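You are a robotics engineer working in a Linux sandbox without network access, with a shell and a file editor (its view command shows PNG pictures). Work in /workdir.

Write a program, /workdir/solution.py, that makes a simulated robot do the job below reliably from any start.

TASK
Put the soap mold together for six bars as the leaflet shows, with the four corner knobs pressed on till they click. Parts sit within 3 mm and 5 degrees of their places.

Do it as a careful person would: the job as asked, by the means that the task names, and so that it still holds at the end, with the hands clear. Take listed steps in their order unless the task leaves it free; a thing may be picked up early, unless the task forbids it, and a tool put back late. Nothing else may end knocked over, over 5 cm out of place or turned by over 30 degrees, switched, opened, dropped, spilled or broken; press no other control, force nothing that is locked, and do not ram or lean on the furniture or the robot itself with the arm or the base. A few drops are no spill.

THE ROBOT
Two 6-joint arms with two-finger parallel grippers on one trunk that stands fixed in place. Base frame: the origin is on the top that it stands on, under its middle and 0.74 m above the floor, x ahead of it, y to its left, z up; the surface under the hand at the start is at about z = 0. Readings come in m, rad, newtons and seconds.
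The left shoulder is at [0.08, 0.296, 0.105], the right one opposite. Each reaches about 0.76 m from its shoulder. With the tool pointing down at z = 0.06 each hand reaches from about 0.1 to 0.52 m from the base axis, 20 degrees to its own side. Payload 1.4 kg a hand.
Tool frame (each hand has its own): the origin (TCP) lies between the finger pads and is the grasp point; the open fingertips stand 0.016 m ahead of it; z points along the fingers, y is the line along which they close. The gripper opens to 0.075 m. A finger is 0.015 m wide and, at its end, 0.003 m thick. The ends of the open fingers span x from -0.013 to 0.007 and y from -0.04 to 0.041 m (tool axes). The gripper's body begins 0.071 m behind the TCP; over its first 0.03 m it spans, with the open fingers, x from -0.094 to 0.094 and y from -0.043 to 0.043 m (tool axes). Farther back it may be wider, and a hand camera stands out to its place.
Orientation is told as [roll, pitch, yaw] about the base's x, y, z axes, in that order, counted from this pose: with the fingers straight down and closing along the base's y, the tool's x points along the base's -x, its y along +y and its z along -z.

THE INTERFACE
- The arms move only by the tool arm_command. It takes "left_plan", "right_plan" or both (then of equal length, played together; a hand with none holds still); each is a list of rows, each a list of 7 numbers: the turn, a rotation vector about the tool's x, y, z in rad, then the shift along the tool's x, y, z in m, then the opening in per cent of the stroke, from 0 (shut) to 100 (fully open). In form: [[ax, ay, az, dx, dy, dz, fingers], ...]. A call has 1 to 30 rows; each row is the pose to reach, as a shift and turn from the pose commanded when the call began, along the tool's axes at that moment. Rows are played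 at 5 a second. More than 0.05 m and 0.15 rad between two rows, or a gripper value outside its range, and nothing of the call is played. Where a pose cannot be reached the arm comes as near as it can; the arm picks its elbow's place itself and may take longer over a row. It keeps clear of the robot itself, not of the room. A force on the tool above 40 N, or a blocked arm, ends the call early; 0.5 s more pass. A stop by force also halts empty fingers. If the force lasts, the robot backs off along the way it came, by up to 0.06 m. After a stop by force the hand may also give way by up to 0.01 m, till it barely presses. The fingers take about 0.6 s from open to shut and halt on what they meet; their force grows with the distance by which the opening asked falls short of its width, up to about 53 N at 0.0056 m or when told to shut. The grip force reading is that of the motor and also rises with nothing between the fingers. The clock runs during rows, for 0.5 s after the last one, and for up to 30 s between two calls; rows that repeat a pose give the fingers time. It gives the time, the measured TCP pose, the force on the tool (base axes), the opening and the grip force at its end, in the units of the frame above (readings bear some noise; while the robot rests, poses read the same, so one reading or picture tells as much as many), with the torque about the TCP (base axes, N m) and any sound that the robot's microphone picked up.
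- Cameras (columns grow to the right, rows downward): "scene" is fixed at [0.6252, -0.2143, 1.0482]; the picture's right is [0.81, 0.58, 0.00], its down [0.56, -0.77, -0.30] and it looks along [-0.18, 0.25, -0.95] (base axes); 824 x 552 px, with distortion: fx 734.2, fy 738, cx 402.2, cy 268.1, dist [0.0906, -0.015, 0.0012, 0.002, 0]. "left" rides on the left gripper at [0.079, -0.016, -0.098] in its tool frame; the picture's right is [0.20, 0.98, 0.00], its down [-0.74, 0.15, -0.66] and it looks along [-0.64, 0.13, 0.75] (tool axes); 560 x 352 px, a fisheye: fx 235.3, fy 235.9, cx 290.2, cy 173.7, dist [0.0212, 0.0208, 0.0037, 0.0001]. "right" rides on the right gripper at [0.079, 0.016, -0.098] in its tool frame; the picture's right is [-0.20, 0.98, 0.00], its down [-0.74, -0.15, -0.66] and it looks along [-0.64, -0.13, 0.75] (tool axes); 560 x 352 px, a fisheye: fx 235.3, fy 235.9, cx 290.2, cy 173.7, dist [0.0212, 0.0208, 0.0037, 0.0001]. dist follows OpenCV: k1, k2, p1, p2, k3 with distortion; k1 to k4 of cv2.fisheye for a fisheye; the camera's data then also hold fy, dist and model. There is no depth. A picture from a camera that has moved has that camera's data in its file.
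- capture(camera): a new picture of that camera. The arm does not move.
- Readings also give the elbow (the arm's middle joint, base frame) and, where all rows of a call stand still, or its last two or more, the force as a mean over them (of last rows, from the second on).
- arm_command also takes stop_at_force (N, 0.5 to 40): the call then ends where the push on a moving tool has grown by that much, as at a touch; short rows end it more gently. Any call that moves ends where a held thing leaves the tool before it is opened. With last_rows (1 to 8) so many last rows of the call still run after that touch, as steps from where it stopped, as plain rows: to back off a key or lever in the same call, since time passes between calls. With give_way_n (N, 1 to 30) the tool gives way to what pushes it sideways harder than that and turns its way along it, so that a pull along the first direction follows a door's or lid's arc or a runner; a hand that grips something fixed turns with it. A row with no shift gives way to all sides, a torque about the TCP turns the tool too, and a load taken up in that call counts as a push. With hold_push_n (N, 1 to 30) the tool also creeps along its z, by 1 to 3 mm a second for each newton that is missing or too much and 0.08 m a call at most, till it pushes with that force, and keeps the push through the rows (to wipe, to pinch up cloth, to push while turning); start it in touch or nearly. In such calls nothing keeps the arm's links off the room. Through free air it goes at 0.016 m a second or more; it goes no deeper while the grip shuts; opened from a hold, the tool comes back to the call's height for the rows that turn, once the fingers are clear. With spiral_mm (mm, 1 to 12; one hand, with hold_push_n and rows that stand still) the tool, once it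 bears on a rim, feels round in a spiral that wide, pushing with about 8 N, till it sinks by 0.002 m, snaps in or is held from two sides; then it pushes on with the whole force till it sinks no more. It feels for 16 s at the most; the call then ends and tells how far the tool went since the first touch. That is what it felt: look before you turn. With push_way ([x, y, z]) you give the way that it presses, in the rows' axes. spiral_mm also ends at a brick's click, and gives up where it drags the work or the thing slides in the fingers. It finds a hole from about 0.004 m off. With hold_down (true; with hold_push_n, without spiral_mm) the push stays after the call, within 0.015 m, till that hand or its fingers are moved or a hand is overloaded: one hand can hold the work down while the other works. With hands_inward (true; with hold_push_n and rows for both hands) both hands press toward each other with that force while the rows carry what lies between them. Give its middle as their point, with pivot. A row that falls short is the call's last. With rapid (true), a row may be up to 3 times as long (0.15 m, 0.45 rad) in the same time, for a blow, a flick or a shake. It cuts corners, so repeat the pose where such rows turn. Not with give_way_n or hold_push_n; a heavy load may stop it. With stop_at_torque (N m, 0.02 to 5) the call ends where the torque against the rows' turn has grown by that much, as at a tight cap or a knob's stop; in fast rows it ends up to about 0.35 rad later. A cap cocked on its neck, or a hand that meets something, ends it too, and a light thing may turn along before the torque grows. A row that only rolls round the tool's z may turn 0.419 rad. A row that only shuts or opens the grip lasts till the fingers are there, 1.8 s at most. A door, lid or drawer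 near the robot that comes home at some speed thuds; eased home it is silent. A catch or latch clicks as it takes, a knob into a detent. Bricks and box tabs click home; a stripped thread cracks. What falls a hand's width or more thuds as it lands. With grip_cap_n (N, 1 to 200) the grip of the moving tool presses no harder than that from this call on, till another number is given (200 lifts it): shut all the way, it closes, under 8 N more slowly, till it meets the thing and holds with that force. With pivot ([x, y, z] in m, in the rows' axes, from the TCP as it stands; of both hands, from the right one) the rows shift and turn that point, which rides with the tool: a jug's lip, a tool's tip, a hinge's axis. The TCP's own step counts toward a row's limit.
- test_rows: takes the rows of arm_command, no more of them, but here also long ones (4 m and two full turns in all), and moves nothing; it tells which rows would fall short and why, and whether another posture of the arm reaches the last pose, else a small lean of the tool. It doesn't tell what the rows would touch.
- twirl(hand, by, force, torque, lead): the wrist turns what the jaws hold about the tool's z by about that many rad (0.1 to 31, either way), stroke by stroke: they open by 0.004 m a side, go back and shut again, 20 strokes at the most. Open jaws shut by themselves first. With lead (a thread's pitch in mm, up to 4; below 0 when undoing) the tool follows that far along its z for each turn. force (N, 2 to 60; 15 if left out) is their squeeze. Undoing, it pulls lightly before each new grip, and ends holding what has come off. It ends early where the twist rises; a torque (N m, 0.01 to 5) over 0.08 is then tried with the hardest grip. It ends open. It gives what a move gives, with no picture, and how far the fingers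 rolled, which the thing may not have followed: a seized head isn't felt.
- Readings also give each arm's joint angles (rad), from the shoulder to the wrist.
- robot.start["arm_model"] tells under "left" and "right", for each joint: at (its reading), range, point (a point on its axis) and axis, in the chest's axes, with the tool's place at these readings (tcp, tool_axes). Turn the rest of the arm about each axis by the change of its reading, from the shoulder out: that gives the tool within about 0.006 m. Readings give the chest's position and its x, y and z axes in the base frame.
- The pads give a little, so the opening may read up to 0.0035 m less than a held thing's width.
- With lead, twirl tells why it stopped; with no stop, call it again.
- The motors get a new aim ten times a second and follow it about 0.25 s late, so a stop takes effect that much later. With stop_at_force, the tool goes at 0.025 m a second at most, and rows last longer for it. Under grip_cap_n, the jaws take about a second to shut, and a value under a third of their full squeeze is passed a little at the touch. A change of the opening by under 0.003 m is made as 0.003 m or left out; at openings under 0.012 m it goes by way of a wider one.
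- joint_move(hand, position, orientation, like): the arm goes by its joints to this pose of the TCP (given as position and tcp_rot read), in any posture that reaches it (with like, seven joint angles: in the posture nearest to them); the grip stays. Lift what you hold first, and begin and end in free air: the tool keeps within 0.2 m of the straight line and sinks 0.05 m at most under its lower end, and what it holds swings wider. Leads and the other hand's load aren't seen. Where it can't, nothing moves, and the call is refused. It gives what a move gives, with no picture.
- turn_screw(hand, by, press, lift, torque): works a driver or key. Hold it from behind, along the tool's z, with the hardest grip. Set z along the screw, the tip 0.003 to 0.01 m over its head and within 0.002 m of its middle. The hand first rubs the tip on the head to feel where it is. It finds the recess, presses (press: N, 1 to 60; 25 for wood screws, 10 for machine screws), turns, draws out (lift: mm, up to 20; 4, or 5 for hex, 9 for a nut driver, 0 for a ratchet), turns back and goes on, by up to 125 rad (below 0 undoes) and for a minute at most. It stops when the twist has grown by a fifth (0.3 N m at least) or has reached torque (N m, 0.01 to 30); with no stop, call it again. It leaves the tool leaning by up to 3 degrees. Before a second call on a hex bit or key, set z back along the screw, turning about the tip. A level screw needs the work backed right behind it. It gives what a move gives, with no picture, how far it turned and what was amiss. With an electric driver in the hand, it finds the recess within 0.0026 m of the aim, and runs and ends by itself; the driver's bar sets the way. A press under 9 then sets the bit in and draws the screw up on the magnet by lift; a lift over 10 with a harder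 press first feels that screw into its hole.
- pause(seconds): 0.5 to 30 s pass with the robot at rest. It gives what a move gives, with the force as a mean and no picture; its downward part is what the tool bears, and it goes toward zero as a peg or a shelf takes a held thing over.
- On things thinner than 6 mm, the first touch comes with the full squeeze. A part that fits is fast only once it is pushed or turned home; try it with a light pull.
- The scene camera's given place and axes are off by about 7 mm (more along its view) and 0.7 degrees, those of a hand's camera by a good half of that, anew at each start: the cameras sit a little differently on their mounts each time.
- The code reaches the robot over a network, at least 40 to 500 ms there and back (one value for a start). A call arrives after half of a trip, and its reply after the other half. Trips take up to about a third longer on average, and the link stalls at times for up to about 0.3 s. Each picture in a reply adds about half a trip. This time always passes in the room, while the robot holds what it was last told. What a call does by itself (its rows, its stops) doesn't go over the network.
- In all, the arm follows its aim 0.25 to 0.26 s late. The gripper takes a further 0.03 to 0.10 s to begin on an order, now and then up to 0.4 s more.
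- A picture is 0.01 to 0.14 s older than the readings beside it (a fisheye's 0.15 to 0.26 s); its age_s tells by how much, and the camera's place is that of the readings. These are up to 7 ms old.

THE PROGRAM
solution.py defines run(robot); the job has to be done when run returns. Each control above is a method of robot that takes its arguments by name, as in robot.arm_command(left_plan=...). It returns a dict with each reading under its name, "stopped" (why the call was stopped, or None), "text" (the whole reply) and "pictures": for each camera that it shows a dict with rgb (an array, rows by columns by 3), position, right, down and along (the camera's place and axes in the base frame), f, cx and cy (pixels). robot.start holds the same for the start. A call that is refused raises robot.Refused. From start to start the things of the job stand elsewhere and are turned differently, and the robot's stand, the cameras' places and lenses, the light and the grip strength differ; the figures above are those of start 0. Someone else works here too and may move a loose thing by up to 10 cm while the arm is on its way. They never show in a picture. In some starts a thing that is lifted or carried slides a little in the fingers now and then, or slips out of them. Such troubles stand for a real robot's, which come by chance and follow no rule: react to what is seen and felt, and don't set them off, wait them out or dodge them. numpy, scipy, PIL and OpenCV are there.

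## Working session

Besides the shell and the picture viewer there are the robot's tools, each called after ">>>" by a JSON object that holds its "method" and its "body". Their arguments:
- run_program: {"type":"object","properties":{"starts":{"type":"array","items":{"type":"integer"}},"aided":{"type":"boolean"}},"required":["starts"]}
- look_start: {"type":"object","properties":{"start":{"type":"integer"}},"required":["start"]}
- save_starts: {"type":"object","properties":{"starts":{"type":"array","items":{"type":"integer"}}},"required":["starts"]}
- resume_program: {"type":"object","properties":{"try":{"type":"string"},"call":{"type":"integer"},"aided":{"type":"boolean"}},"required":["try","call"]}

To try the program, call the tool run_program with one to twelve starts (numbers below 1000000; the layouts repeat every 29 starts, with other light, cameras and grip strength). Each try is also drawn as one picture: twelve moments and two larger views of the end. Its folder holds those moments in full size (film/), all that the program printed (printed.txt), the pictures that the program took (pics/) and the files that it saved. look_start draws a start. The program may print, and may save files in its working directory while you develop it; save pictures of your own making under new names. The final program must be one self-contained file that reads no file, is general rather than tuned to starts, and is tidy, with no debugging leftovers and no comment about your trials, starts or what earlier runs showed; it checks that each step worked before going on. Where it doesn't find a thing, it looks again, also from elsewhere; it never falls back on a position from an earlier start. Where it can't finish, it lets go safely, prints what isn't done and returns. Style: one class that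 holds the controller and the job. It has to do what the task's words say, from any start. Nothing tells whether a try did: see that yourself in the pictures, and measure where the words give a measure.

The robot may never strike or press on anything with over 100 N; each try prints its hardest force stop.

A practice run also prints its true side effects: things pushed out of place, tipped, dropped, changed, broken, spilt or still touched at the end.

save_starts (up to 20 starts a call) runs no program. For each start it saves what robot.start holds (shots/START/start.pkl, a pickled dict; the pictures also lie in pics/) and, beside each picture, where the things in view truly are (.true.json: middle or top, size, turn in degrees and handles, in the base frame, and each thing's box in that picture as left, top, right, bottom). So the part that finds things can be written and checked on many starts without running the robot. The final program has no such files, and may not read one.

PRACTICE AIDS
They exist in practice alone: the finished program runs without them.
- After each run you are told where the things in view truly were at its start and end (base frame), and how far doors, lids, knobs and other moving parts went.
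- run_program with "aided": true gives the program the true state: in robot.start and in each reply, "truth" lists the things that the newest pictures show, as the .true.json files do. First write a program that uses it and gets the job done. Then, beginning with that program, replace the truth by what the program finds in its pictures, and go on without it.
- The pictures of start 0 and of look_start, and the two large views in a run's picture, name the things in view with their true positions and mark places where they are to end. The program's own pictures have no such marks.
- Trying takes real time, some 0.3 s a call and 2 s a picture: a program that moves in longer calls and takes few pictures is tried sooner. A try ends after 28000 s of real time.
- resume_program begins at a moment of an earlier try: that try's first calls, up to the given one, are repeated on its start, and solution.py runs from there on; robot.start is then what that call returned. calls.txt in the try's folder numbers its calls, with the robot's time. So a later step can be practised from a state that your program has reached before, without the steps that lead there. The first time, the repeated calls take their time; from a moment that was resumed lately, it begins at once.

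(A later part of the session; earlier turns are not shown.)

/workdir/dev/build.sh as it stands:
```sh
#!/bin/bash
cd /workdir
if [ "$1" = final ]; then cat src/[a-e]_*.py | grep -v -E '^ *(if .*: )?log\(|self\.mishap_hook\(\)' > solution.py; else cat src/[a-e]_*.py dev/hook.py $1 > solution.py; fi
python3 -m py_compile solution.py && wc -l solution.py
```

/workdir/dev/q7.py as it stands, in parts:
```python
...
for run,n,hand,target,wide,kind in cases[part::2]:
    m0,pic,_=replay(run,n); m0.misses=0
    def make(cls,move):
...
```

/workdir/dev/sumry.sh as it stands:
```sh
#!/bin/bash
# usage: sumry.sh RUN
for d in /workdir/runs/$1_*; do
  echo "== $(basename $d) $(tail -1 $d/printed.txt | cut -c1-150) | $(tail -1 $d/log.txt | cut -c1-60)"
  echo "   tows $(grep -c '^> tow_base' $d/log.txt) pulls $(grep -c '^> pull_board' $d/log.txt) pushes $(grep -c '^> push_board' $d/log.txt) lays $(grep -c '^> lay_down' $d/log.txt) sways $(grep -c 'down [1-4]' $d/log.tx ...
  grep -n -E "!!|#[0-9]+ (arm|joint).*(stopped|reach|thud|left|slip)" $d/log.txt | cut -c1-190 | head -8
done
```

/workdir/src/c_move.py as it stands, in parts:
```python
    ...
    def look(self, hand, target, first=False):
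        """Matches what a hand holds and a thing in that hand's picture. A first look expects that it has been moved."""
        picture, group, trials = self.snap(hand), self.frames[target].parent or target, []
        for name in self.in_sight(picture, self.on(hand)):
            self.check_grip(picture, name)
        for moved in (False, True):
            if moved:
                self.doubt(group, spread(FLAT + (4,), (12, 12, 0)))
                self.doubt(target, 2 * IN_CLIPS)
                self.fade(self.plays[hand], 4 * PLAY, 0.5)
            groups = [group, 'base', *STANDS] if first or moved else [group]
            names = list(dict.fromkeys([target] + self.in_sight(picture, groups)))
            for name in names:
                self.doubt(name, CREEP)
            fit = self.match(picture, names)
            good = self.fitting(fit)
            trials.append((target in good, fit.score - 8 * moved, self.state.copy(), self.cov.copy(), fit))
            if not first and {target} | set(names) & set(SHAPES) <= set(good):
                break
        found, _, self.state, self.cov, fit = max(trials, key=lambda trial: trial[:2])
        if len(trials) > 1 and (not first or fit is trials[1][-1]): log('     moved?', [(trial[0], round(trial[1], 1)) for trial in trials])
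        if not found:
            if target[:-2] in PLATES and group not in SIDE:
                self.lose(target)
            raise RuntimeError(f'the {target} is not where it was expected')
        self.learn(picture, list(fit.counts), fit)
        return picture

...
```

View /tmp/a.png

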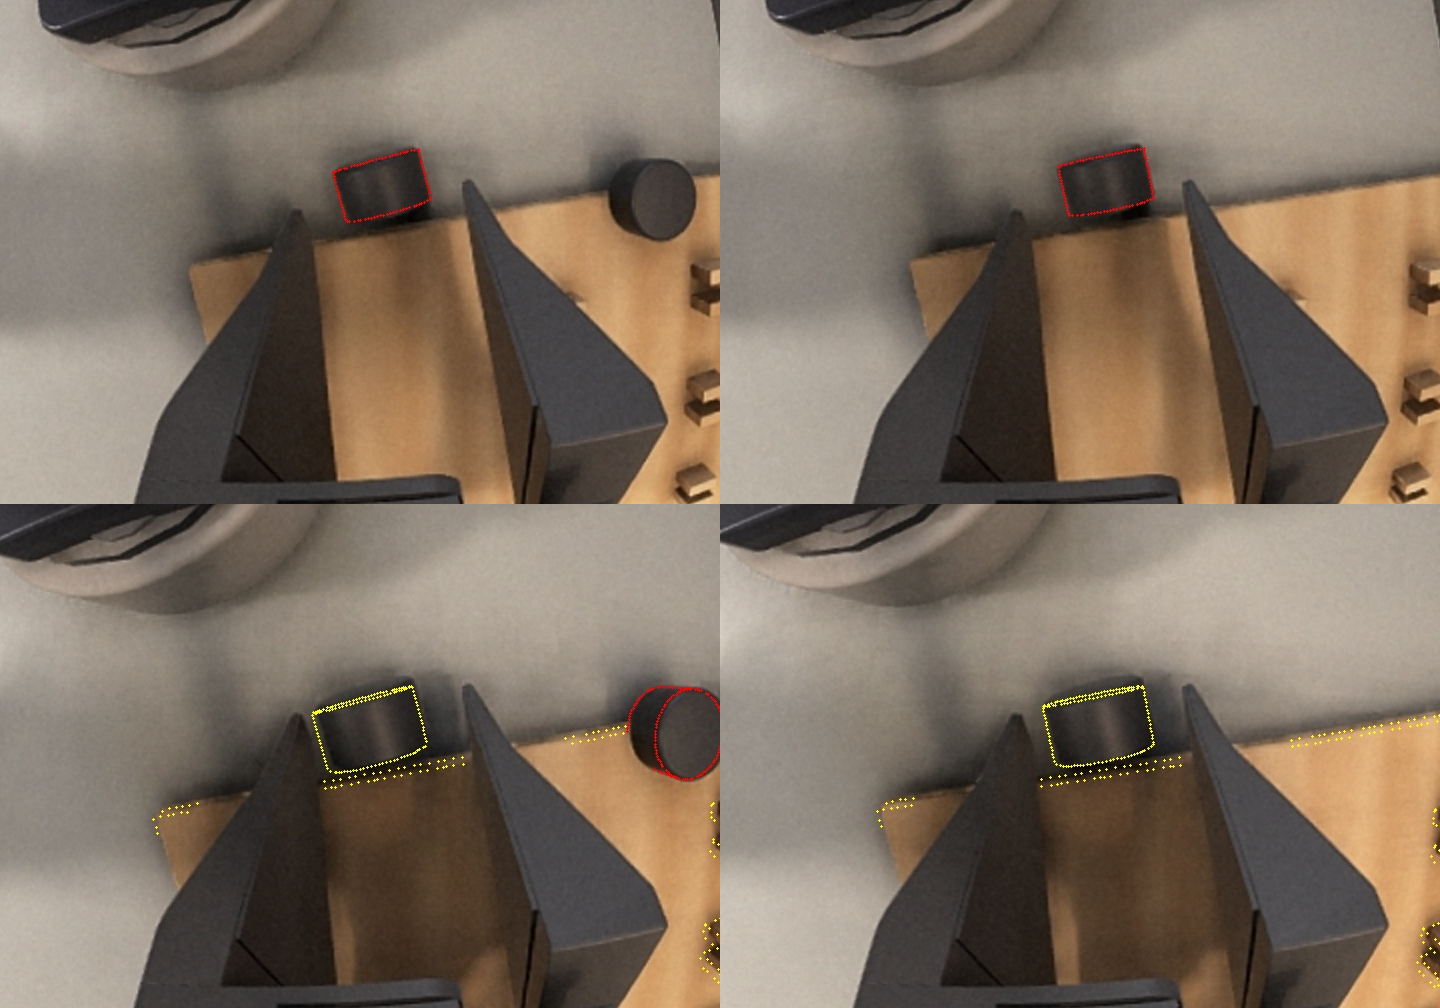

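```bash
cd /workdir/dev; export OMP_NUM_THREADS=1 OPENBLAS_NUM_THREADS=1; sed -i 's/m0.misses=0//' q7.py; (timeout 570 python3 q7.py 0 > /tmp/q7_0.txt 2>&1 &  timeout 570 python3 q7.py 1 > /tmp/q7_1.txt 2>&1; wait); grep -h -v "moved?" /tmp/q7_[01].txt | grep -v "{'base'"; cd ..; dev/build.sh
```

```text
037_start450 284 right base insert 40 ['false'] 4.4 9.0
040_start474 11 right base first 27 ['false'] 11.7 0.7
('first base', 'MoldAssembler') {'mishap': 35, 'ok': 4, 'false': 1}
('first other', 'MoldAssembler') {'ok': 28}
('insert base', 'MoldAssembler') {'mishap': 25, 'ok': 6, 'false': 1}
('later base', 'MoldAssembler') {'mishap': 5, 'ok': 1}
037_start436 361 right base insert 28 ['skewed'] 0.3 10.5
037_start443 85 left base insert 56 ['skewed'] 0.1 22.1
037_start445 12 right base first 14 ['false'] 6.5 1.6
037_start445 12 right base first 16 ['false'] 5.0 1.0
037_start450 214 left base insert 23 ['false'] 5.9 5.8
037_start456 26 right base first 35 ['skewed'] 0.3 8.9
037_start456 26 right base first 75 ['skewed'] 0.3 50.2
040_start473 164 right base insert 43 ['false'] 4.3 3.2
040_start473 164 right base insert 50 ['false'] 4.6 3.0
040_start474 240 right base insert 36 ['skewed'] 0.1 10.7
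041_start475 228 left base insert 61 ['skewed'] 0.6 29.0
041_start478 332 right base insert 36 ['false'] 7.5 1.9
041_start487 142 right base insert 95 ['false'] 111.5 0.8
('first base', 'MoldAssembler') {'mishap': 22, 'ok': 8, 'false': 2, 'skewed': 2}
('first other', 'MoldAssembler') {'ok': 26}
('insert base', 'MoldAssembler') {'skewed': 4, 'mishap': 18, 'false': 5, 'ok': 7}
('later base', 'MoldAssembler') {'mishap': 9, 'ok': 3}
2375 solution.py
```

```bash
cd /workdir; sed -i 's/self.fade(self.plays\[hand\], 4 \* PLAY, 0.5)/self.fade(self.plays[hand], (2 if group in SHAPES else 4) * PLAY, 0.5)  # loose parts lie at odd places/' src/c_move.py; grep -n "if group in SHAPES else 4" src/c_move.py | awk '{print length}'; dev/build.sh
```

```text
122
2375 solution.py
```

>>> {"method": "run_program", "body": {"starts": [512,513,514,515,516,517,518,519,520,521,522,523]}}

```text
start 512: the program ran to its end; ended at 954 s after 450 calls; force stops 0; side effects: none; picture: runs/046_start512/film.png
truly, at the start (base frame, m): soap mold base middle [0.505, 0.094, 0.042], turned 170.0 degrees; long mold wall middle [0.795, 0.041, 0.035], turned 1.0 degrees; short mold wall middle [0.153, 0.138, 0.035], turned 90.0 degrees; cross divider middle [0.257, 0.138, 0.045], turned 90.0 degrees; long mold wall middle [0.794, 0.111, 0.035], turned 1.0 degrees; short mold wall middle [0.205, 0.138, 0.035], turned 90.0 degrees; cross divider middle [0.309, 0.138, 0.045], turned 90.0 degrees; long divider middle [0.793, 0.181, 0.035], turned 1.0 degrees; corner knob middle [0.134, 0.056, 0.019], turned -69.0 degrees; corner knob middle [0.35, 0.208, 0.014], turned 14.0 degrees; corner knob middle [0.22, 0.023, 0.019], turned -90.0 degrees; corner knob middle [0.309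, 0.028, 0.019], turned 0.0 degrees; soap mold leaflet middle [0.529, 0.347, 0.133], turned 0.0 degrees; parts board middle [0.225, 0.093, 0.012], turned 0.0 degrees; parts board middle [0.794, 0.106, 0.012], turned 1.0 degrees
truly, at the end (base frame, m): soap mold base middle [0.444, -0.175, 0.042], turned 116.0 degrees; long mold wall middle [0.495, -0.151, 0.047], turned -64.0 degrees; short mold wall middle [0.403, -0.094, 0.047], turned 26.0 degrees; cross divider middle [0.431, -0.149, 0.057], turned 26.0 degrees; long mold wall middle [0.393, -0.201, 0.047], turned -64.0 degrees; short mold wall middle [0.483, -0.256, 0.047], turned 26.0 degrees; cross divider middle [0.457, -0.202, 0.057], turned 26.0 degrees; long divider middle [0.444, -0.176, 0.047], turned -64.0 degrees; corner knob middle [0.353, -0.119, 0.081], turned -128.0 degrees; corner knob middle [0.534, -0.231, 0.081], turned -106.0 degrees; corner knob middle [0.433, -0.28, 0.081], turned -153.0 degrees; corner knob middle [0.454, -0.069, 0.081], turned -24.0 degrees; parts board middle [0.224, 0.093, 0.012], turned 0.0 degrees; soap mold leaflet middle [0.529, 0.347, 0.133], turned 0.0 degrees
The mold is put together.

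start 513: the program ran to its end; ended at 945 s after 488 calls; force stops 1, the hardest at 40 N; side effects: none; picture: runs/046_start513/film.png
truly, at the start (base frame, m): soap mold base middle [0.514, 0.101, 0.042], turned -170.0 degrees; long mold wall middle [0.784, 0.028, 0.035], turned -8.0 degrees; short mold wall middle [0.141, 0.15, 0.035], turned 81.0 degrees; cross divider middle [0.244, 0.133, 0.045], turned 81.0 degrees; long mold wall middle [0.793, 0.097, 0.035], turned -8.0 degrees; short mold wall middle [0.192, 0.141, 0.035], turned 81.0 degrees; cross divider middle [0.295, 0.125, 0.045], turned 81.0 degrees; long divider middle [0.802, 0.166, 0.035], turned -8.0 degrees; corner knob middle [0.124, 0.063, 0.019], turned -138.0 degrees; corner knob middle [0.175, 0.033, 0.019], turned -9.0 degrees; corner knob middle [0.112, 0.209, 0.019], turned -82.0 degrees; corner knob middle [0.348, 0.079, 0.009], turned -71.0 degrees; soap mold leaflet middle [0.5, 0.343, 0.133], turned 0.0 degrees; parts board middle [0.205, 0.094, 0.012], turned -9.0 degrees; parts board middle [0.792, 0.092, 0.012], turned -8.0 degrees
truly, at the end (base frame, m): soap mold base middle [0.397, -0.195, 0.042], turned 103.0 degrees; long mold wall middle [0.453, -0.183, 0.047], turned -77.0 degrees; short mold wall middle [0.416, -0.283, 0.047], turned 12.0 degrees; cross divider middle [0.404, -0.223, 0.057], turned 12.0 degrees; long mold wall middle [0.342, -0.207, 0.047], turned -77.0 degrees; short mold wall middle [0.377, -0.107, 0.047], turned 13.0 degrees; cross divider middle [0.392, -0.167, 0.057], turned 12.0 degrees; long divider middle [0.398, -0.195, 0.047], turned -78.0 degrees; corner knob middle [0.323, -0.119, 0.081], turned 173.0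 degrees; corner knob middle [0.472, -0.27, 0.081], turned -86.0 degrees; corner knob middle [0.432, -0.095, 0.081], turned -113.0 degrees; corner knob middle [0.362, -0.295, 0.081], turned -148.0 degrees; soap mold leaflet middle [0.5, 0.343, 0.133], turned 0.0 degrees; parts board middle [0.205, 0.095, 0.012], turned -9.0 degrees
The mold is put together.

start 514: the program ran to its end; ended at 925 s after 454 calls; force stops 0; side effects: none; picture: runs/046_start514/film.png
truly, at the start (base frame, m): soap mold base middle [0.503, 0.062, 0.042], turned 57.0 degrees; long mold wall middle [0.762, 0.024, 0.035], turned -8.0 degrees; short mold wall middle [0.17, 0.137, 0.035], turned 92.0 degrees; cross divider middle [0.274, 0.14, 0.045], turned 92.0 degrees; long mold wall middle [0.772, 0.093, 0.035], turned -8.0 degrees; short mold wall middle [0.222, 0.138, 0.035], turned 92.0 degrees; cross divider middle [0.326, 0.142, 0.045], turned 92.0 degrees; long divider middle [0.781, 0.162, 0.035], turned -8.0 degrees; corner knob middle [0.218, 0.045, 0.019], turned -80.0 degrees; corner knob middle [0.118, 0.215, 0.014], turned -67.0 degrees; corner knob middle [0.123, 0.016, 0.015], turned 121.0 degrees; corner knob middle [0.33, 0.032, 0.019], turned 2.0 degrees; parts board middle [0.243, 0.094, 0.012], turned 2.0 degrees; soap mold leaflet middle [0.489, 0.341, 0.133], turned 0.0 degrees
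truly, at the end (base frame, m): soap mold base middle [0.445, -0.161, 0.042], turned 108.0 degrees; long mold wall middle [0.499, -0.145, 0.047], turned -72.0 degrees; short mold wall middle [0.473, -0.247, 0.047], turned 18.0 degrees; cross divider middle [0.456, -0.19, 0.057], turned 18.0 degrees; long mold wall middle [0.392, -0.179, 0.047], turned -72.0 degrees; short mold wall middle [0.418, -0.076, 0.047], turned 18.0 degrees; cross divider middle [0.437, -0.134, 0.057], turned 18.0 degrees; long divider middle [0.446, -0.162, 0.047], turned -72.0 degrees; corner knob middle [0.419, -0.264, 0.081], turned -152.0 degrees; corner knob middle [0.471, -0.059, 0.081], turned 160.0 degrees; corner knob middle [0.526, -0.23, 0.081], turned -145.0 degrees; corner knob middle [0.364, -0.093, 0.081], turned -26.0 degrees; soap mold leaflet middle [0.489, 0.341, 0.133], turned 0.0 degrees; parts board middle [0.238, 0.092, 0.012], turned -1.0 degrees
The mold is put together.

start 515: the program ran to its end; ended at 1067 s after 485 calls; force stops 0; side effects: none; picture: runs/046_start515/film.png
truly, at the start (base frame, m): soap mold base middle [0.331, 0.217, 0.042], turned 20.0 degrees; long mold wall middle [0.335, -0.107, 0.035], turned -90.0 degrees; short mold wall middle [0.438, 0.547, 0.035], turned 0.0 degrees; cross divider middle [0.438, 0.443, 0.045], turned 0.0 degrees; long mold wall middle [0.405, -0.107, 0.035], turned -90.0 degrees; short mold wall middle [0.438, 0.495, 0.035], turned 0.0 degrees; cross divider middle [0.438, 0.391, 0.045], turned 0.0 degrees; long divider middle [0.475, -0.106, 0.035], turned -90.0 degrees; corner knob middle [0.379, 0.585, 0.019], turned -70.0 degrees; corner knob middle [0.295, 0.614, 0.014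], turned 176.0 degrees; corner knob middle [0.352, 0.506, 0.019], turned 71.0 degrees; corner knob middle [0.31, 0.367, 0.019], turned -13.0 degrees; teal washcloth middle [0.355, -0.28, 0.023], its own corners [[0.35, -0.289, 0.003], [0.463, -0.302, 0.005], [0.404, -0.333, 0.036], [0.226, -0.307, 0.003]], 26% lying open; parts board middle [0.4, -0.107, 0.012], turned -90.0 degrees; parts board middle [0.393, 0.475, 0.012], turned -90.0 degrees
truly, at the end (base frame, m): soap mold base middle [0.331, 0.217, 0.042], turned 20.0 degrees; long mold wall middle [0.35, 0.165, 0.047], turned -160.0 degrees; short mold wall middle [0.246, 0.186, 0.047], turned -70.0 degrees; cross divider middle [0.304, 0.208, 0.057], turned -70.0 degrees; long mold wall middle [0.313, 0.271, 0.047], turned 20.0 degrees; short mold wall middle [0.416, 0.247, 0.047], turned -71.0 degrees; cross divider middle [0.36, 0.227, 0.057], turned -70.0 degrees; long divider middle [0.332, 0.217, 0.047], turned -161.0 degrees; corner knob middle [0.265, 0.134, 0.081], turned -154.0 degrees; corner knob middle [0.435, 0.195, 0.081], turned 86.0 degrees; corner knob middle [0.397, 0.3, 0.081], turned 40.0 degrees; corner knob middle [0.227, 0.24, 0.081], turned -30.0 degrees; teal washcloth middle [0.355, -0.28, 0.023], its own corners [[0.35, -0.289, 0.003], [0.463, -0.302, 0.005], [0.404, -0.333, 0.036], [0.226, -0.307, 0.003]], 26% lying open; parts board middle [0.393, 0.475, 0.012], turned -90.0 degrees; parts board middle [0.399, -0.107, 0.012], turned -90.0 degrees
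The mold is put together.

start 516: the program ran to its end; ended at 892 s after 423 calls; force stops 0; side effects: none; picture: runs/046_start516/film.png
truly, at the start (base frame, m): soap mold base middle [0.492, 0.102, 0.042], turned -13.0 degrees; long mold wall middle [0.762, 0.028, 0.035], turned 5.0 degrees; short mold wall middle [0.153, 0.138, 0.035], turned 90.0 degrees; cross divider middle [0.257, 0.138, 0.045], turned 90.0 degrees; long mold wall middle [0.756, 0.097, 0.035], turned 5.0 degrees; short mold wall middle [0.205, 0.138, 0.035], turned 90.0 degrees; cross divider middle [0.309, 0.138, 0.045], turned 90.0 degrees; long divider middle [0.75, 0.167, 0.035], turned 5.0 degrees; corner knob middle [0.13, 0.003, 0.019], turned 109.0 degrees; corner knob middle [0.205, 0.028, 0.019], turned 0.0 degrees; corner knob middle [0.113, 0.085, 0.019], turned 24.0 degrees; corner knob middle [0.309, 0.028, 0.019], turned 0.0 degrees; soap mold leaflet middle [0.501, 0.345, 0.133], turned -1.0 degrees; parts board middle [0.225, 0.093, 0.012], turned 0.0 degrees; parts board middle [0.756, 0.092, 0.012], turned 5.0 degrees
truly, at the end (base frame, m): soap mold base middle [0.398, -0.181, 0.042], turned -69.0 degrees; long mold wall middle [0.451, -0.162, 0.047], turned -69.0 degrees; short mold wall middle [0.366, -0.097, 0.047], turned 21.0 degrees; cross divider middle [0.408, -0.209, 0.057], turned 20.0 degrees; long mold wall middle [0.345, -0.201, 0.047], turned -69.0 degrees; short mold wall middle [0.429, -0.266, 0.047], turned 21.0 degrees; cross divider middle [0.389, -0.154, 0.057], turned 20.0 degrees; long divider middle [0.398, -0.181, 0.047], turned -70.0 degrees; corner knob middle [0.314, -0.117, 0.081], turned 70.0 degrees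; corner knob middle [0.419, -0.077, 0.081], turned -23.0 degrees; corner knob middle [0.377, -0.285, 0.081], turned -53.0 degrees; corner knob middle [0.482, -0.246, 0.081], turned -54.0 degrees; soap mold leaflet middle [0.501, 0.345, 0.133], turned -1.0 degrees; parts board middle [0.225, 0.093, 0.012], turned 0.0 degrees
The mold is put together.

start 517: the program ran to its end; ended at 890 s after 454 calls; force stops 0; side effects: none; picture: runs/046_start517/film.png
truly, at the start (base frame, m): soap mold base middle [0.497, 0.051, 0.042], turned -14.0 degrees; long mold wall middle [0.781, 0.019, 0.035], turned -1.0 degrees; short mold wall middle [0.153, 0.138, 0.035], turned 90.0 degrees; cross divider middle [0.257, 0.138, 0.045], turned 90.0 degrees; long mold wall middle [0.783, 0.089, 0.035], turned -1.0 degrees; short mold wall middle [0.205, 0.138, 0.035], turned 90.0 degrees; cross divider middle [0.309, 0.138, 0.045], turned 90.0 degrees; long divider middle [0.784, 0.159, 0.035], turned -1.0 degrees; corner knob middle [0.121, 0.023, 0.019], turned 162.0 degrees; corner knob middle [0.101, 0.171, 0.014], turned -155.0 degrees; corner knob middle [0.285, 0.041, 0.019], turned 0.0 degrees; corner knob middle [0.329, -0.011, 0.019], turned -119.0 degrees; soap mold leaflet middle [0.524, 0.344, 0.133], turned -2.0 degrees; parts board middle [0.225, 0.093, 0.012], turned 0.0 degrees; parts board middle [0.783, 0.084, 0.012], turned -1.0 degrees
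truly, at the end (base frame, m): soap mold base middle [0.375, -0.212, 0.042], turned -35.0 degrees; long mold wall middle [0.343, -0.258, 0.047], turned -35.0 degrees; short mold wall middle [0.301, -0.16, 0.047], turned 55.0 degrees; cross divider middle [0.352, -0.195, 0.057], turned 55.0 degrees; long mold wall middle [0.407, -0.166, 0.047], turned -35.0 degrees; short mold wall middle [0.45, -0.264, 0.047], turned 55.0 degrees; cross divider middle [0.399, -0.229, 0.057], turned 55.0 degrees; long divider middle [0.375, -0.212, 0.047], turned -35.0 degrees; corner knob middle [0.333, -0.115, 0.081], turned 127.0 degrees; corner knob middle [0.481, -0.217, 0.081], turned 44.0 degrees; corner knob middle [0.418, -0.309, 0.081], turned -28.0 degrees; corner knob middle [0.27, -0.207, 0.081], turned -143.0 degrees; parts board middle [0.225, 0.093, 0.012], turned 0.0 degrees; soap mold leaflet middle [0.524, 0.344, 0.133], turned -2.0 degrees
The mold is put together.

start 518: the program ran to its end; ended at 863 s after 450 calls; force stops 0; side effects: none; picture: runs/046_start518/film.png
truly, at the start (base frame, m): soap mold base middle [0.423, 0.22, 0.042], turned -92.0 degrees; long mold wall middle [0.332, -0.087, 0.035], turned -87.0 degrees; short mold wall middle [0.438, 0.547, 0.035], turned 0.0 degrees; cross divider middle [0.438, 0.443, 0.045], turned 0.0 degrees; long mold wall middle [0.402, -0.084, 0.035], turned -87.0 degrees; short mold wall middle [0.438, 0.495, 0.035], turned 0.0 degrees; cross divider middle [0.438, 0.391, 0.045], turned 0.0 degrees; long divider middle [0.472, -0.081, 0.035], turned -87.0 degrees; corner knob middle [0.437, 0.598, 0.015], turned -63.0 degrees; corner knob middle [0.337, 0.535, 0.019], turned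 -29.0 degrees; corner knob middle [0.328, 0.443, 0.019], turned -90.0 degrees; corner knob middle [0.328, 0.391, 0.019], turned -90.0 degrees; teal washcloth middle [0.355, -0.28, 0.023], its own corners [[0.35, -0.289, 0.003], [0.463, -0.302, 0.005], [0.404, -0.333, 0.036], [0.226, -0.307, 0.003]], 26% lying open; parts board middle [0.397, -0.084, 0.012], turned -87.0 degrees; parts board middle [0.393, 0.475, 0.012], turned -90.0 degrees
truly, at the end (base frame, m): soap mold base middle [0.377, 0.192, 0.042], turned -72.0 degrees; long mold wall middle [0.324, 0.175, 0.047], turned -72.0 degrees; short mold wall middle [0.35, 0.278, 0.047], turned 18.0 degrees; cross divider middle [0.369, 0.219, 0.057], turned 18.0 degrees; long mold wall middle [0.431, 0.209, 0.047], turned -72.0 degrees; short mold wall middle [0.405, 0.106, 0.047], turned 18.0 degrees; cross divider middle [0.386, 0.164, 0.057], turned 18.0 degrees; long divider middle [0.377, 0.192, 0.047], turned -73.0 degrees; corner knob middle [0.458, 0.123, 0.081], turned -135.0 degrees; corner knob middle [0.297, 0.261, 0.081], turned -85.0 degrees; corner knob middle [0.351, 0.089, 0.081], turned -158.0 degrees; corner knob middle [0.403, 0.295, 0.081], turned -113.0 degrees; teal washcloth middle [0.355, -0.28, 0.023], its own corners [[0.35, -0.289, 0.003], [0.463, -0.302, 0.005], [0.404, -0.333, 0.036], [0.226, -0.307, 0.003]], 26% lying open; parts board middle [0.393, 0.472, 0.012], turned -90.0 degrees; parts board middle [0.396, -0.084, 0.012], turned -87.0 degrees
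The mold is put together.

start 519: the program ran to its end; ended at 1038 s after 497 calls; force stops 0; side effects: none; picture: runs/046_start519/film.png
truly, at the start (base frame, m): soap mold base middle [0.501, 0.08, 0.042], turned -17.0 degrees; long mold wall middle [0.779, 0.04, 0.035], turned -3.0 degrees; short mold wall middle [0.153, 0.138, 0.035], turned 90.0 degrees; cross divider middle [0.257, 0.138, 0.045], turned 90.0 degrees; long mold wall middle [0.783, 0.11, 0.035], turned -3.0 degrees; short mold wall middle [0.205, 0.138, 0.035], turned 90.0 degrees; cross divider middle [0.309, 0.138, 0.045], turned 90.0 degrees; long divider middle [0.787, 0.18, 0.035], turned -3.0 degrees; corner knob middle [0.101, 0.125, 0.015], turned 1.0 degrees; corner knob middle [0.205, 0.028, 0.019], turned 0.0 degrees; corner knob middle [0.257, 0.028, 0.019], turned 0.0 degrees; corner knob middle [0.361, 0.092, 0.014], turned -83.0 degrees; parts board middle [0.225, 0.093, 0.012], turned 0.0 degrees; soap mold leaflet middle [0.525, 0.348, 0.133], turned -1.0 degrees
truly, at the end (base frame, m): soap mold base middle [0.459, -0.169, 0.042], turned -50.0 degrees; long mold wall middle [0.502, -0.133, 0.047], turned -50.0 degrees; short mold wall middle [0.4, -0.1, 0.047], turned 40.0 degrees; cross divider middle [0.439, -0.147, 0.057], turned 40.0 degrees; long mold wall middle [0.415, -0.206, 0.047], turned -50.0 degrees; short mold wall middle [0.516, -0.239, 0.047], turned 40.0 degrees; cross divider middle [0.478, -0.192, 0.057], turned 40.0 degrees; long divider middle [0.458, -0.17, 0.047], turned -50.0 degrees; corner knob middle [0.56, -0.202, 0.081], turned -124.0 degrees; corner knob middle [0.358, -0.137, 0.081], turned -47.0 degrees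; corner knob middle [0.474, -0.274, 0.081], turned -53.0 degrees; corner knob middle [0.443, -0.064, 0.081], turned -51.0 degrees; parts board middle [0.225, 0.093, 0.012], turned 0.0 degrees; soap mold leaflet middle [0.525, 0.348, 0.133], turned -1.0 degrees
The mold is put together.

start 520: the program ran to its end; ended at 949 s after 482 calls; force stops 0; side effects: none; picture: runs/046_start520/film.png
truly, at the start (base frame, m): soap mold base middle [0.504, 0.017, 0.042], turned -111.0 degrees; long mold wall middle [0.769, 0.04, 0.035], turned 3.0 degrees; short mold wall middle [0.153, 0.138, 0.035], turned 90.0 degrees; cross divider middle [0.257, 0.138, 0.045], turned 90.0 degrees; long mold wall middle [0.765, 0.11, 0.035], turned 3.0 degrees; short mold wall middle [0.205, 0.138, 0.035], turned 90.0 degrees; cross divider middle [0.309, 0.138, 0.045], turned 90.0 degrees; long divider middle [0.762, 0.18, 0.035], turned 3.0 degrees; corner knob middle [0.206, 0.223, 0.014], turned 171.0 degrees; corner knob middle [0.125, 0.012, 0.019], turned 84.0 degrees; corner knob middle [0.102, 0.1, 0.015], turned 71.0 degrees; corner knob middle [0.333, 0.012, 0.019], turned 150.0 degrees; soap mold leaflet middle [0.516, 0.349, 0.133], turned -1.0 degrees; parts board middle [0.225, 0.093, 0.012], turned 0.0 degrees; parts board middle [0.766, 0.105, 0.012], turned 3.0 degrees
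truly, at the end (base frame, m): soap mold base middle [0.463, -0.172, 0.042], turned -69.0 degrees; long mold wall middle [0.516, -0.152, 0.047], turned -69.0 degrees; short mold wall middle [0.431, -0.087, 0.047], turned 21.0 degrees; cross divider middle [0.453, -0.145, 0.057], turned 20.0 degrees; long mold wall middle [0.41, -0.192, 0.047], turned -69.0 degrees; short mold wall middle [0.494, -0.257, 0.047], turned 21.0 degrees; cross divider middle [0.474, -0.199, 0.057], turned 20.0 degrees; long divider middle [0.463, -0.172, 0.047], turned -70.0 degrees; corner knob middle [0.547, -0.236, 0.081], turned 15.0 degrees; corner knob middle [0.379, -0.107, 0.081], turned 35.0 degrees; corner knob middle [0.442, -0.276, 0.081], turned 25.0 degrees; corner knob middle [0.483, -0.068, 0.081], turned 137.0 degrees; parts board middle [0.221, 0.091, 0.012], turned -2.0 degrees; soap mold leaflet middle [0.516, 0.349, 0.133], turned -1.0 degrees
The mold is put together.

start 521: the program ran to its end; ended at 956 s after 472 calls; force stops 0; side effects: none; picture: runs/046_start521/film.png
truly, at the start (base frame, m): soap mold base middle [0.515, 0.019, 0.042], turned 105.0 degrees; long mold wall middle [0.789, 0.024, 0.035], turned 12.0 degrees; short mold wall middle [0.16, 0.139, 0.035], turned 89.0 degrees; cross divider middle [0.263, 0.137, 0.045], turned 89.0 degrees; long mold wall middle [0.774, 0.092, 0.035], turned 12.0 degrees; short mold wall middle [0.212, 0.138, 0.035], turned 89.0 degrees; cross divider middle [0.315, 0.136, 0.045], turned 89.0 degrees; long divider middle [0.76, 0.161, 0.035], turned 12.0 degrees; corner knob middle [0.336, -0.008, 0.019], turned 155.0 degrees; corner knob middle [0.209, 0.028, 0.019], turned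 -1.0 degrees; corner knob middle [0.354, 0.127, 0.015], turned 24.0 degrees; corner knob middle [0.16, 0.222, 0.015], turned -95.0 degrees; soap mold leaflet middle [0.495, 0.343, 0.133], turned 0.0 degrees; parts board middle [0.231, 0.093, 0.012], turned -1.0 degrees; parts board middle [0.776, 0.088, 0.012], turned 12.0 degrees
truly, at the end (base frame, m): soap mold base middle [0.427, -0.18, 0.042], turned 106.0 degrees; long mold wall middle [0.481, -0.165, 0.047], turned -74.0 degrees; short mold wall middle [0.451, -0.267, 0.047], turned 16.0 degrees; cross divider middle [0.435, -0.208, 0.057], turned 16.0 degrees; long mold wall middle [0.372, -0.195, 0.047], turned -74.0 degrees; short mold wall middle [0.402, -0.093, 0.047], turned 16.0 degrees; cross divider middle [0.419, -0.153, 0.057], turned 15.0 degrees; long divider middle [0.427, -0.18, 0.047], turned -74.0 degrees; corner knob middle [0.397, -0.282, 0.081], turned 116.0 degrees; corner knob middle [0.348, -0.109, 0.081], turned -43.0 degrees; corner knob middle [0.505, -0.251, 0.081], turned -43.0 degrees; corner knob middle [0.456, -0.078, 0.081], turned 100.0 degrees; soap mold leaflet middle [0.495, 0.343, 0.133], turned 0.0 degrees; parts board middle [0.229, 0.093, 0.012], turned -1.0 degrees
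The mold is put together.

start 522: the program ran to its end; ended at 1262 s after 544 calls; force stops 0; side effects: none; picture: runs/046_start522/film.png
truly, at the start (base frame, m): soap mold base middle [0.538, -0.007, 0.042], turned -95.0 degrees; long mold wall middle [0.779, 0.03, 0.035], turned 2.0 degrees; short mold wall middle [0.157, 0.139, 0.035], turned 86.0 degrees; cross divider middle [0.26, 0.131, 0.045], turned 86.0 degrees; long mold wall middle [0.776, 0.1, 0.035], turned 2.0 degrees; short mold wall middle [0.208, 0.135, 0.035], turned 86.0 degrees; cross divider middle [0.312, 0.127, 0.045], turned 86.0 degrees; long divider middle [0.773, 0.17, 0.035], turned 2.0 degrees; corner knob middle [0.145, -0.006, 0.019], turned 118.0 degrees; corner knob middle [0.2, 0.025, 0.019], turned -4.0 degrees; corner knob middle [0.117, 0.109, 0.019], turned 144.0 degrees; corner knob middle [0.352, 0.142, 0.015], turned 154.0 degrees; soap mold leaflet middle [0.491, 0.348, 0.133], turned 0.0 degrees; parts board middle [0.225, 0.089, 0.012], turned -4.0 degrees; parts board middle [0.776, 0.095, 0.012], turned 2.0 degrees
truly, at the end (base frame, m): soap mold base middle [0.342, -0.153, 0.042], turned -37.0 degrees; long mold wall middle [0.308, -0.197, 0.047], turned -37.0 degrees; short mold wall middle [0.27, -0.099, 0.047], turned 53.0 degrees; cross divider middle [0.365, -0.171, 0.057], turned 53.0 degrees; long mold wall middle [0.376, -0.108, 0.047], turned -37.0 degrees; short mold wall middle [0.413, -0.208, 0.047], turned 53.0 degrees; cross divider middle [0.319, -0.136, 0.057], turned 53.0 degrees; long divider middle [0.342, -0.153, 0.047], turned -37.0 degrees; corner knob middle [0.236, -0.144, 0.081], turned 133.0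 degrees; corner knob middle [0.38, -0.252, 0.081], turned -80.0 degrees; corner knob middle [0.448, -0.163, 0.081], turned 15.0 degrees; corner knob middle [0.304, -0.054, 0.081], turned 153.0 degrees; soap mold leaflet middle [0.491, 0.348, 0.133], turned 0.0 degrees; parts board middle [0.191, 0.076, 0.012], turned -17.0 degrees
The mold is put together.

start 523: the program ran to its end; ended at 823 s after 435 calls; force stops 0; side effects: none; picture: runs/046_start523/film.png
truly, at the start (base frame, m): soap mold base middle [0.506, 0.084, 0.042], turned -62.0 degrees; long mold wall middle [0.765, 0.02, 0.035], turned -3.0 degrees; short mold wall middle [0.153, 0.138, 0.035], turned 90.0 degrees; cross divider middle [0.257, 0.138, 0.045], turned 90.0 degrees; long mold wall middle [0.768, 0.09, 0.035], turned -3.0 degrees; short mold wall middle [0.205, 0.138, 0.035], turned 90.0 degrees; cross divider middle [0.309, 0.138, 0.045], turned 90.0 degrees; long divider middle [0.772, 0.16, 0.035], turned -3.0 degrees; corner knob middle [0.165, 0.222, 0.015], turned 2.0 degrees; corner knob middle [0.153, -0.011, 0.019], turned -68.0 degrees; corner knob middle [0.337, 0.031, 0.019], turned -60.0 degrees; corner knob middle [0.191, 0.05, 0.019], turned -138.0 degrees; soap mold leaflet middle [0.471, 0.345, 0.133], turned 0.0 degrees; parts board middle [0.225, 0.093, 0.012], turned 0.0 degrees; parts board middle [0.768, 0.085, 0.012], turned -3.0 degrees
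truly, at the end (base frame, m): soap mold base middle [0.468, -0.191, 0.042], turned -53.0 degrees; long mold wall middle [0.422, -0.224, 0.047], turned -53.0 degrees; short mold wall middle [0.413, -0.119, 0.047], turned 37.0 degrees; cross divider middle [0.449, -0.168, 0.057], turned 36.0 degrees; long mold wall middle [0.512, -0.158, 0.047], turned -53.0 degrees; short mold wall middle [0.52, -0.264, 0.047], turned 37.0 degrees; cross divider middle [0.484, -0.214, 0.057], turned 37.0 degrees; long divider middle [0.467, -0.191, 0.047], turned -53.0 degrees; corner knob middle [0.566, -0.23, 0.081], turned -174.0 degrees; corner knob middle [0.459, -0.086, 0.081], turned -124.0 degrees; corner knob middle [0.476, -0.297, 0.081], turned -119.0 degrees; corner knob middle [0.369, -0.152, 0.081], turned 174.0 degrees; soap mold leaflet middle [0.471, 0.345, 0.133], turned 0.0 degrees; parts board middle [0.225, 0.093, 0.012], turned 0.0 degrees
The mold is put together.
```

```bash
cd /workdir; dev/sumry.sh 046; grep -E "^   at |tow plan|^> (tow|pull|push)|!!" runs/046_start522/log.txt | cut -c1-170 | head -24
```

```text
== 046_start512 The mold is put together. | rss 374 calls 450 clock 953.5 cpu 136.753167385
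   tows 2 pulls 1 pushes 1 lays 1 sways 9 press 16 16 20 16  ends -0.1 -0.2  -0.4 -0.4 0.9 0.9 0.5 0.2 0.1 -0.1 
== 046_start513 The mold is put together. | rss 394 calls 488 clock 945.3 cpu 142.683800818
   tows 2 pulls 1 pushes 2 lays 1 sways 12 press 16 16 16 12  ends 0.3 0.5 -0.1  -0.1 0.7 0.8 0.3  0.3 0.4 
287:   #324 arm_command stopped in row 17 (left hand): the force on the tool passed its limit at 40 N (the readings are from after the stop); the commanded pose is now the measured one []
288:!! mishap the left arm was stopped: stopped in row 17 (left hand): the force on the tool passed its limit at 40 N (the readings are from after the stop); the commanded pose is now the me
== 046_start514 The mold is put together. | rss 410 calls 454 clock 924.7 cpu 135.925433017
   tows 1 pulls 1 pushes 1 lays 2 sways 4 press 16 20 20 20  ends 0.5 0.9 0.2 -0.5  0.9 0.6 -0.6 -0.4 -1.2 -0.6 
== 046_start515 The mold is put together. | rss 361 calls 485 clock 1066.1 cpu 128.816387535
   tows 0 pulls 0 pushes 0 lays 1 sways 17 press 24 20 16 16  ends 1.2 0.4 -0.1  0.8 0.4 0.5 0.2 -0.1  -0.2 
== 046_start516 The mold is put together. | rss 371 calls 423 clock 891.3 cpu 130.418983576
   tows 2 pulls 1 pushes 1 lays 0 sways 3 press 20 24 24 16  ends 0.2 0.8 0.2 -0.3  -0.1 0.6 0.6 -0.2 0.6 -0.3 
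16:   #16 arm_command stopped in row 30 (right hand): the held thing left the tool; the commanded pose is now the measured one []
17:!! mishap the right arm was stopped: stopped in row 30 (right hand): the held thing left the tool; the commanded pose is now the measured one
== 046_start517 The mold is put together. | rss 400 calls 454 clock 889.3 cpu 138.929680565
   tows 2 pulls 1 pushes 1 lays 1 sways 6 press 20 24 24 20  ends 0.3 0.4 -0.4 -0.3 -0.3 0.8 0.6 0.7 0.8  -0.2 
== 046_start518 The mold is put together. | rss 356 calls 450 clock 862.7 cpu 128.163838471
   tows 1 pulls 0 pushes 0 lays 1 sways 13 press 20 16 20 24  ends -0.4 0.3 0.1 -0.6 0.7 1.1 0.5 0.3  0.3  
== 046_start519 The mold is put together. | rss 465 calls 497 clock 1037.7 cpu 152.175489727
   tows 2 pulls 1 pushes 1 lays 2 sways 12 press 20 20 24 16  ends 0.3 0.3 0.2 -0.4 -0.3 0.6 0.8 0.6  0.7 0.1 
== 046_start520 The mold is put together. | rss 439 calls 482 clock 948.6 cpu 143.19605188
   tows 2 pulls 1 pushes 1 lays 2 sways 7 press 24 24 16 24  ends 0.2 1.1 -0.1 -0.5 0.2   0.6 -0.1 0.7 -0.4 
== 046_start521 The mold is put together. | rss 434 calls 472 clock 955.5 cpu 137.972517655
   tows 2 pulls 1 pushes 1 lays 2 sways 4 press 24 20 20 16  ends 0.4 0.5 -0.3 -0.1 -0.3 0.5 0.7 -0.1 0.2 -0.3 0.1 
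== 046_start522 The mold is put together. | rss 353 calls 544 clock 1261.7 cpu 179.272995487
   tows 1 pulls 1 pushes 1 lays 0 sways 1 press 20 24 16 24  ends 0.5 1.1 0.1  -0.3 0.7 0.5 -0.3 -0.3 0.3 -0.7 
367:!! mishap no hand gets at the knob 3
429:!! mishap the left arm finds no clear way
465:!! mishap the knob 3 is not where it was expected
== 046_start523 The mold is put together. | rss 447 calls 435 clock 822.9 cpu 128.532363261
   tows 1 pulls 1 pushes 1 lays 1 sways 3 press 20 16 20 20  ends 0.7 0.7 -0.2 0.4 -0.7 0.4 0.8 0.5 -0.1 0.4 0.3 
   at base [ 0.55  -0.045] 83 | long board [0.791 0.052] 1 | short board [0.241 0.059] -6 knobs 4
> tow_base #9 t=24 ['right', 0.024]
   tow plan [ 0.36  -0.129] 147 from [ 0.554 -0.036] 82
   at base [ 0.338 -0.166] 142 | long board [0.794 0.058] 1 | short board [0.209 0.053] -18 knobs 4
> pull_board #25 t=82 ['left']
   at base [ 0.335 -0.165] 142 | long board [0.602 0.059] -2 | short board [0.205 0.055] -18 knobs 4
   at base [ 0.34  -0.168] 142 | long board [0.6   0.061] -2 | short board [0.203 0.057] -18 knobs 4
   at base [ 0.345 -0.171] 142 | long board [0.599 0.062] -2 | short board [0.201 0.059] -18 knobs 4
   at base [ 0.345 -0.168] 141 | long board [0.598 0.065] -2 | short board [0.201 0.065] -19 knobs 4
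   at base [ 0.346 -0.168] 141 | long board [0.599 0.066] -2 | short board [0.201 0.066] -19 knobs 4
   at base [ 0.345 -0.167] 141 | long board [0.598 0.067] -2 | short board [0.2   0.067] -19 knobs 4
   at base [ 0.346 -0.167] 141 | long board [0.598 0.069] -2 | short board [0.2   0.068] -19 knobs 4
   at base [ 0.346 -0.166] 141 | long board [0.599 0.069] -2 | short board [0.2   0.069] -19 knobs 4
> push_board #292 t=650 ['left']
   at base [ 0.344 -0.165] 142 | long board [0.796 0.062] -3 | short board [0.198 0.069] -18 knobs 4
   at base [ 0.344 -0.164] 142 | long board [0.796 0.062] -3 | short board [0.198 0.07 ] -19 knobs 3
   at base [ 0.344 -0.164] 141 | long board [0.796 0.062] -3 | short board [0.198 0.07 ] -18 knobs 2
   at base [ 0.344 -0.163] 141 | long board [0.795 0.064] -3 | short board [0.197 0.071] -18 knobs 1
   at base [ 0.344 -0.163] 141 | long board [0.795 0.064] -3 | short board [0.196 0.071] -18 knobs 1
!! mishap no hand gets at the knob 3
   at base [ 0.344 -0.163] 141 | long board [0.795 0.065] -3 | short board [0.196 0.071] -18 knobs 1
!! mishap the left arm finds no clear way
   at base [ 0.344 -0.163] 141 | long board [0.795 0.065] -3 | short board [0.196 0.071] -18 knobs 1
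   at base [ 0.344 -0.163] 141 | long board [0.795 0.065] -3 | short board [0.196 0.071] -18 knobs 1
```

```bash
cd /workdir; head -22 runs/046_start522/log.txt | cut -c1-220; ls runs/046_start522/state_0[0-2]*; sed -n 280,296p runs/046_start513/log.txt | cut -c1-220; awk '$1>=317 && $1<=330' runs/046_start513/trace.txt; python3 - <<'EOF'
import cv2,numpy as np,glob
f=sorted(glob.glob('/workdir/runs/046_start522/o0[0-2]*.jpg'))
print(f)
ims=[cv2.imread(x) for x in f]
sc=[im for im in ims if im.shape[1]>1200]
cv2.imwrite('/tmp/a.png',np.hstack([cv2.resize(im,None,fx=.55,fy=.55,interpolation=cv2.INTER_AREA) for im in sc[-2:]]))
EOF
```

```text
  #7 t=12 scene: leaflet=0.99/158
  #3 t=12 left camera: left_fingers=0.96/149
  #6 t=12 right camera: right_fingers=0.95/162
> survey #7 t=12 []
  #9 t=24 scene: base=0.70/118
  #9 t=24 scene: long_board=0.81/166 long_wall_0=0.84/63 long_wall_1=0.83/64 long_divider_2=0.76/72
  #9 t=24 scene: short_board=0.72/188 short_wall_0=0.88/54 short_wall_1=0.97/53 cross_divider_2=0.83/72 cross_divider_3=0.86/50
  #9 t=24 scene: leaflet=0.97/160
   at base [ 0.55  -0.045] 83 | long board [0.791 0.052] 1 | short board [0.241 0.059] -6 knobs 4
> tow_base #9 t=24 ['right', 0.024]
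> reach_for #9 t=24 ['right', 'base', 0.05, 0.05]
     moved? [(False, np.float64(105.5)), (True, np.float64(188.6))]
  #12 t=47 right camera: base=0.73/755 long_board=0.78/140 long_wall_0=0.70/54 long_wall_1=0.84/42 long_divider_2=0.65/68
  #14 t=51 right camera: base=0.73/675
     reach miss [-0.1 -0.5 -0.6]
   tow plan [ 0.36  -0.129] 147 from [ 0.554 -0.036] 82
> survey #22 t=72 []
  #25 t=82 scene: base=0.67/49
  #25 t=82 scene: long_board=0.82/174 long_wall_0=0.85/64 long_wall_1=0.90/64 long_divider_2=0.78/72
  #25 t=82 scene: short_board=0.69/174 short_wall_0=0.90/49 short_wall_1=0.90/53 cross_divider_2=0.84/71 cross_divider_3=0.50/50
  #25 t=82 scene: leaflet=0.97/160
   at base [ 0.338 -0.166] 142 | long board [0.794 0.058] 1 | short board [0.209 0.053] -18 knobs 4
runs/046_start522/state_003.pkl
runs/046_start522/state_006.pkl
runs/046_start522/state_007.pkl
runs/046_start522/state_009.pkl
runs/046_start522/state_012.pkl
runs/046_start522/state_014.pkl
runs/046_start522/state_025.pkl
runs/046_start522/state_027.pkl
runs/046_start522/state_029.pkl
  #319 t=618 scene: long_board=0.80/353
  #319 t=618 scene: short_board=0.83/418
  #319 t=618 scene: leaflet=0.98/234
   at base [ 0.408 -0.194] -78 | long board [0.63  0.089] -4 | short board [0.216 0.097] -9 knobs 4
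> push_board #319 t=618 ['left']
   push left [15.018 45.022] 0.18279080667272965 to [0.783 0.085] -2 home [0.799 0.092] -7
  #321 t=626 left camera: long_board=0.78/327 base=0.72/41
   #324 arm_command stopped in row 17 (left hand): the force on the tool passed its limit at 40 N (the readings are from after the stop); the commanded pose is now the measured one []
!! mishap the left arm was stopped: stopped in row 17 (left hand): the force on the tool passed its limit at 40 N (the readings are from after the stop); the commanded pose is now the measured one
    ~~~~~~~~~~~^^^^^^^^^^^^^^^^^^^^^^^^^^^^^^^^^^^^^^^^^^^^^^^^^^^^^^^^^^    ~~~~~~~~~^^^^^^^^^^^^^^^^^^^^^^^^^^^^^^^^^^^^^^^^^
> withdraw #326 t=634 ['left']
> withdraw #335 t=644 ['right']
> survey #335 t=644 []
  #338 t=651 scene: base=0.87/288 long_wall_0=0.86/99 long_wall_1=0.90/97 long_divider_2=0.95/100 short_wall_0=0.87/56 short_wall_1=0.94/53 cross_divider_2=0.92/76 cross_divider_3=0.94/74
  #338 t=651 scene: long_board=0.81/388
  #338 t=651 scene: short_board=0.83/418
  #338 t=651 scene: leaflet=0.98/234
318 618.1 right [0.2564, -0.2985, 0.3585] [0.001, -0.941, 0.003] [0.0, 1.0, -0.7] 0.0201
320 625.8 left [0.4852, 0.0968, 0.0612] [-0.026, -0.197, -0.023] [-3.2, 0.9, -0.5] 0.075
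322 628.5 left [0.4863, 0.0965, 0.03] [-0.023, -0.196, -0.028] [0.5, -0.4, 1.1] 0.075
323 629.7 left [0.4877, 0.0975, 0.0175] [-0.012, -0.197, -0.028] [0.0, 0.5, 0.6] 0.075
324 633.5 left [0.589, 0.0847, 0.012] [0.002, -0.553, -0.082] [-0.1, 0.6, 0.8] 0.075
327 635.0 left [0.589, 0.0846, 0.0118] [0.002, -0.555, -0.082] [-0.6, 0.5, 1.1] 0.075
329 637.2 left [0.5913, 0.0987, 0.0541] [0.007, -0.561, -0.072] [0.3, -0.8, -1.5] 0.075
330 638.4 left [0.5928, 0.0982, 0.054] [0.007, -0.565, -0.068] [0.9, -0.3, 0.9] 0.075
['/workdir/runs/046_start522/o003.jpg', '/workdir/runs/046_start522/o006.jpg', '/workdir/runs/046_start522/o007.jpg', '/workdir/runs/046_start522/o009.jpg', '/workdir/runs/046_start522/o012.jpg', '/workdir/runs/046_start522/o014.jpg', '/workdir/runs/046_start522/o025.jpg', '/workdir/runs/046_start522/o027.jpg', '/workdir/runs/046_start522/o029.jpg']
```

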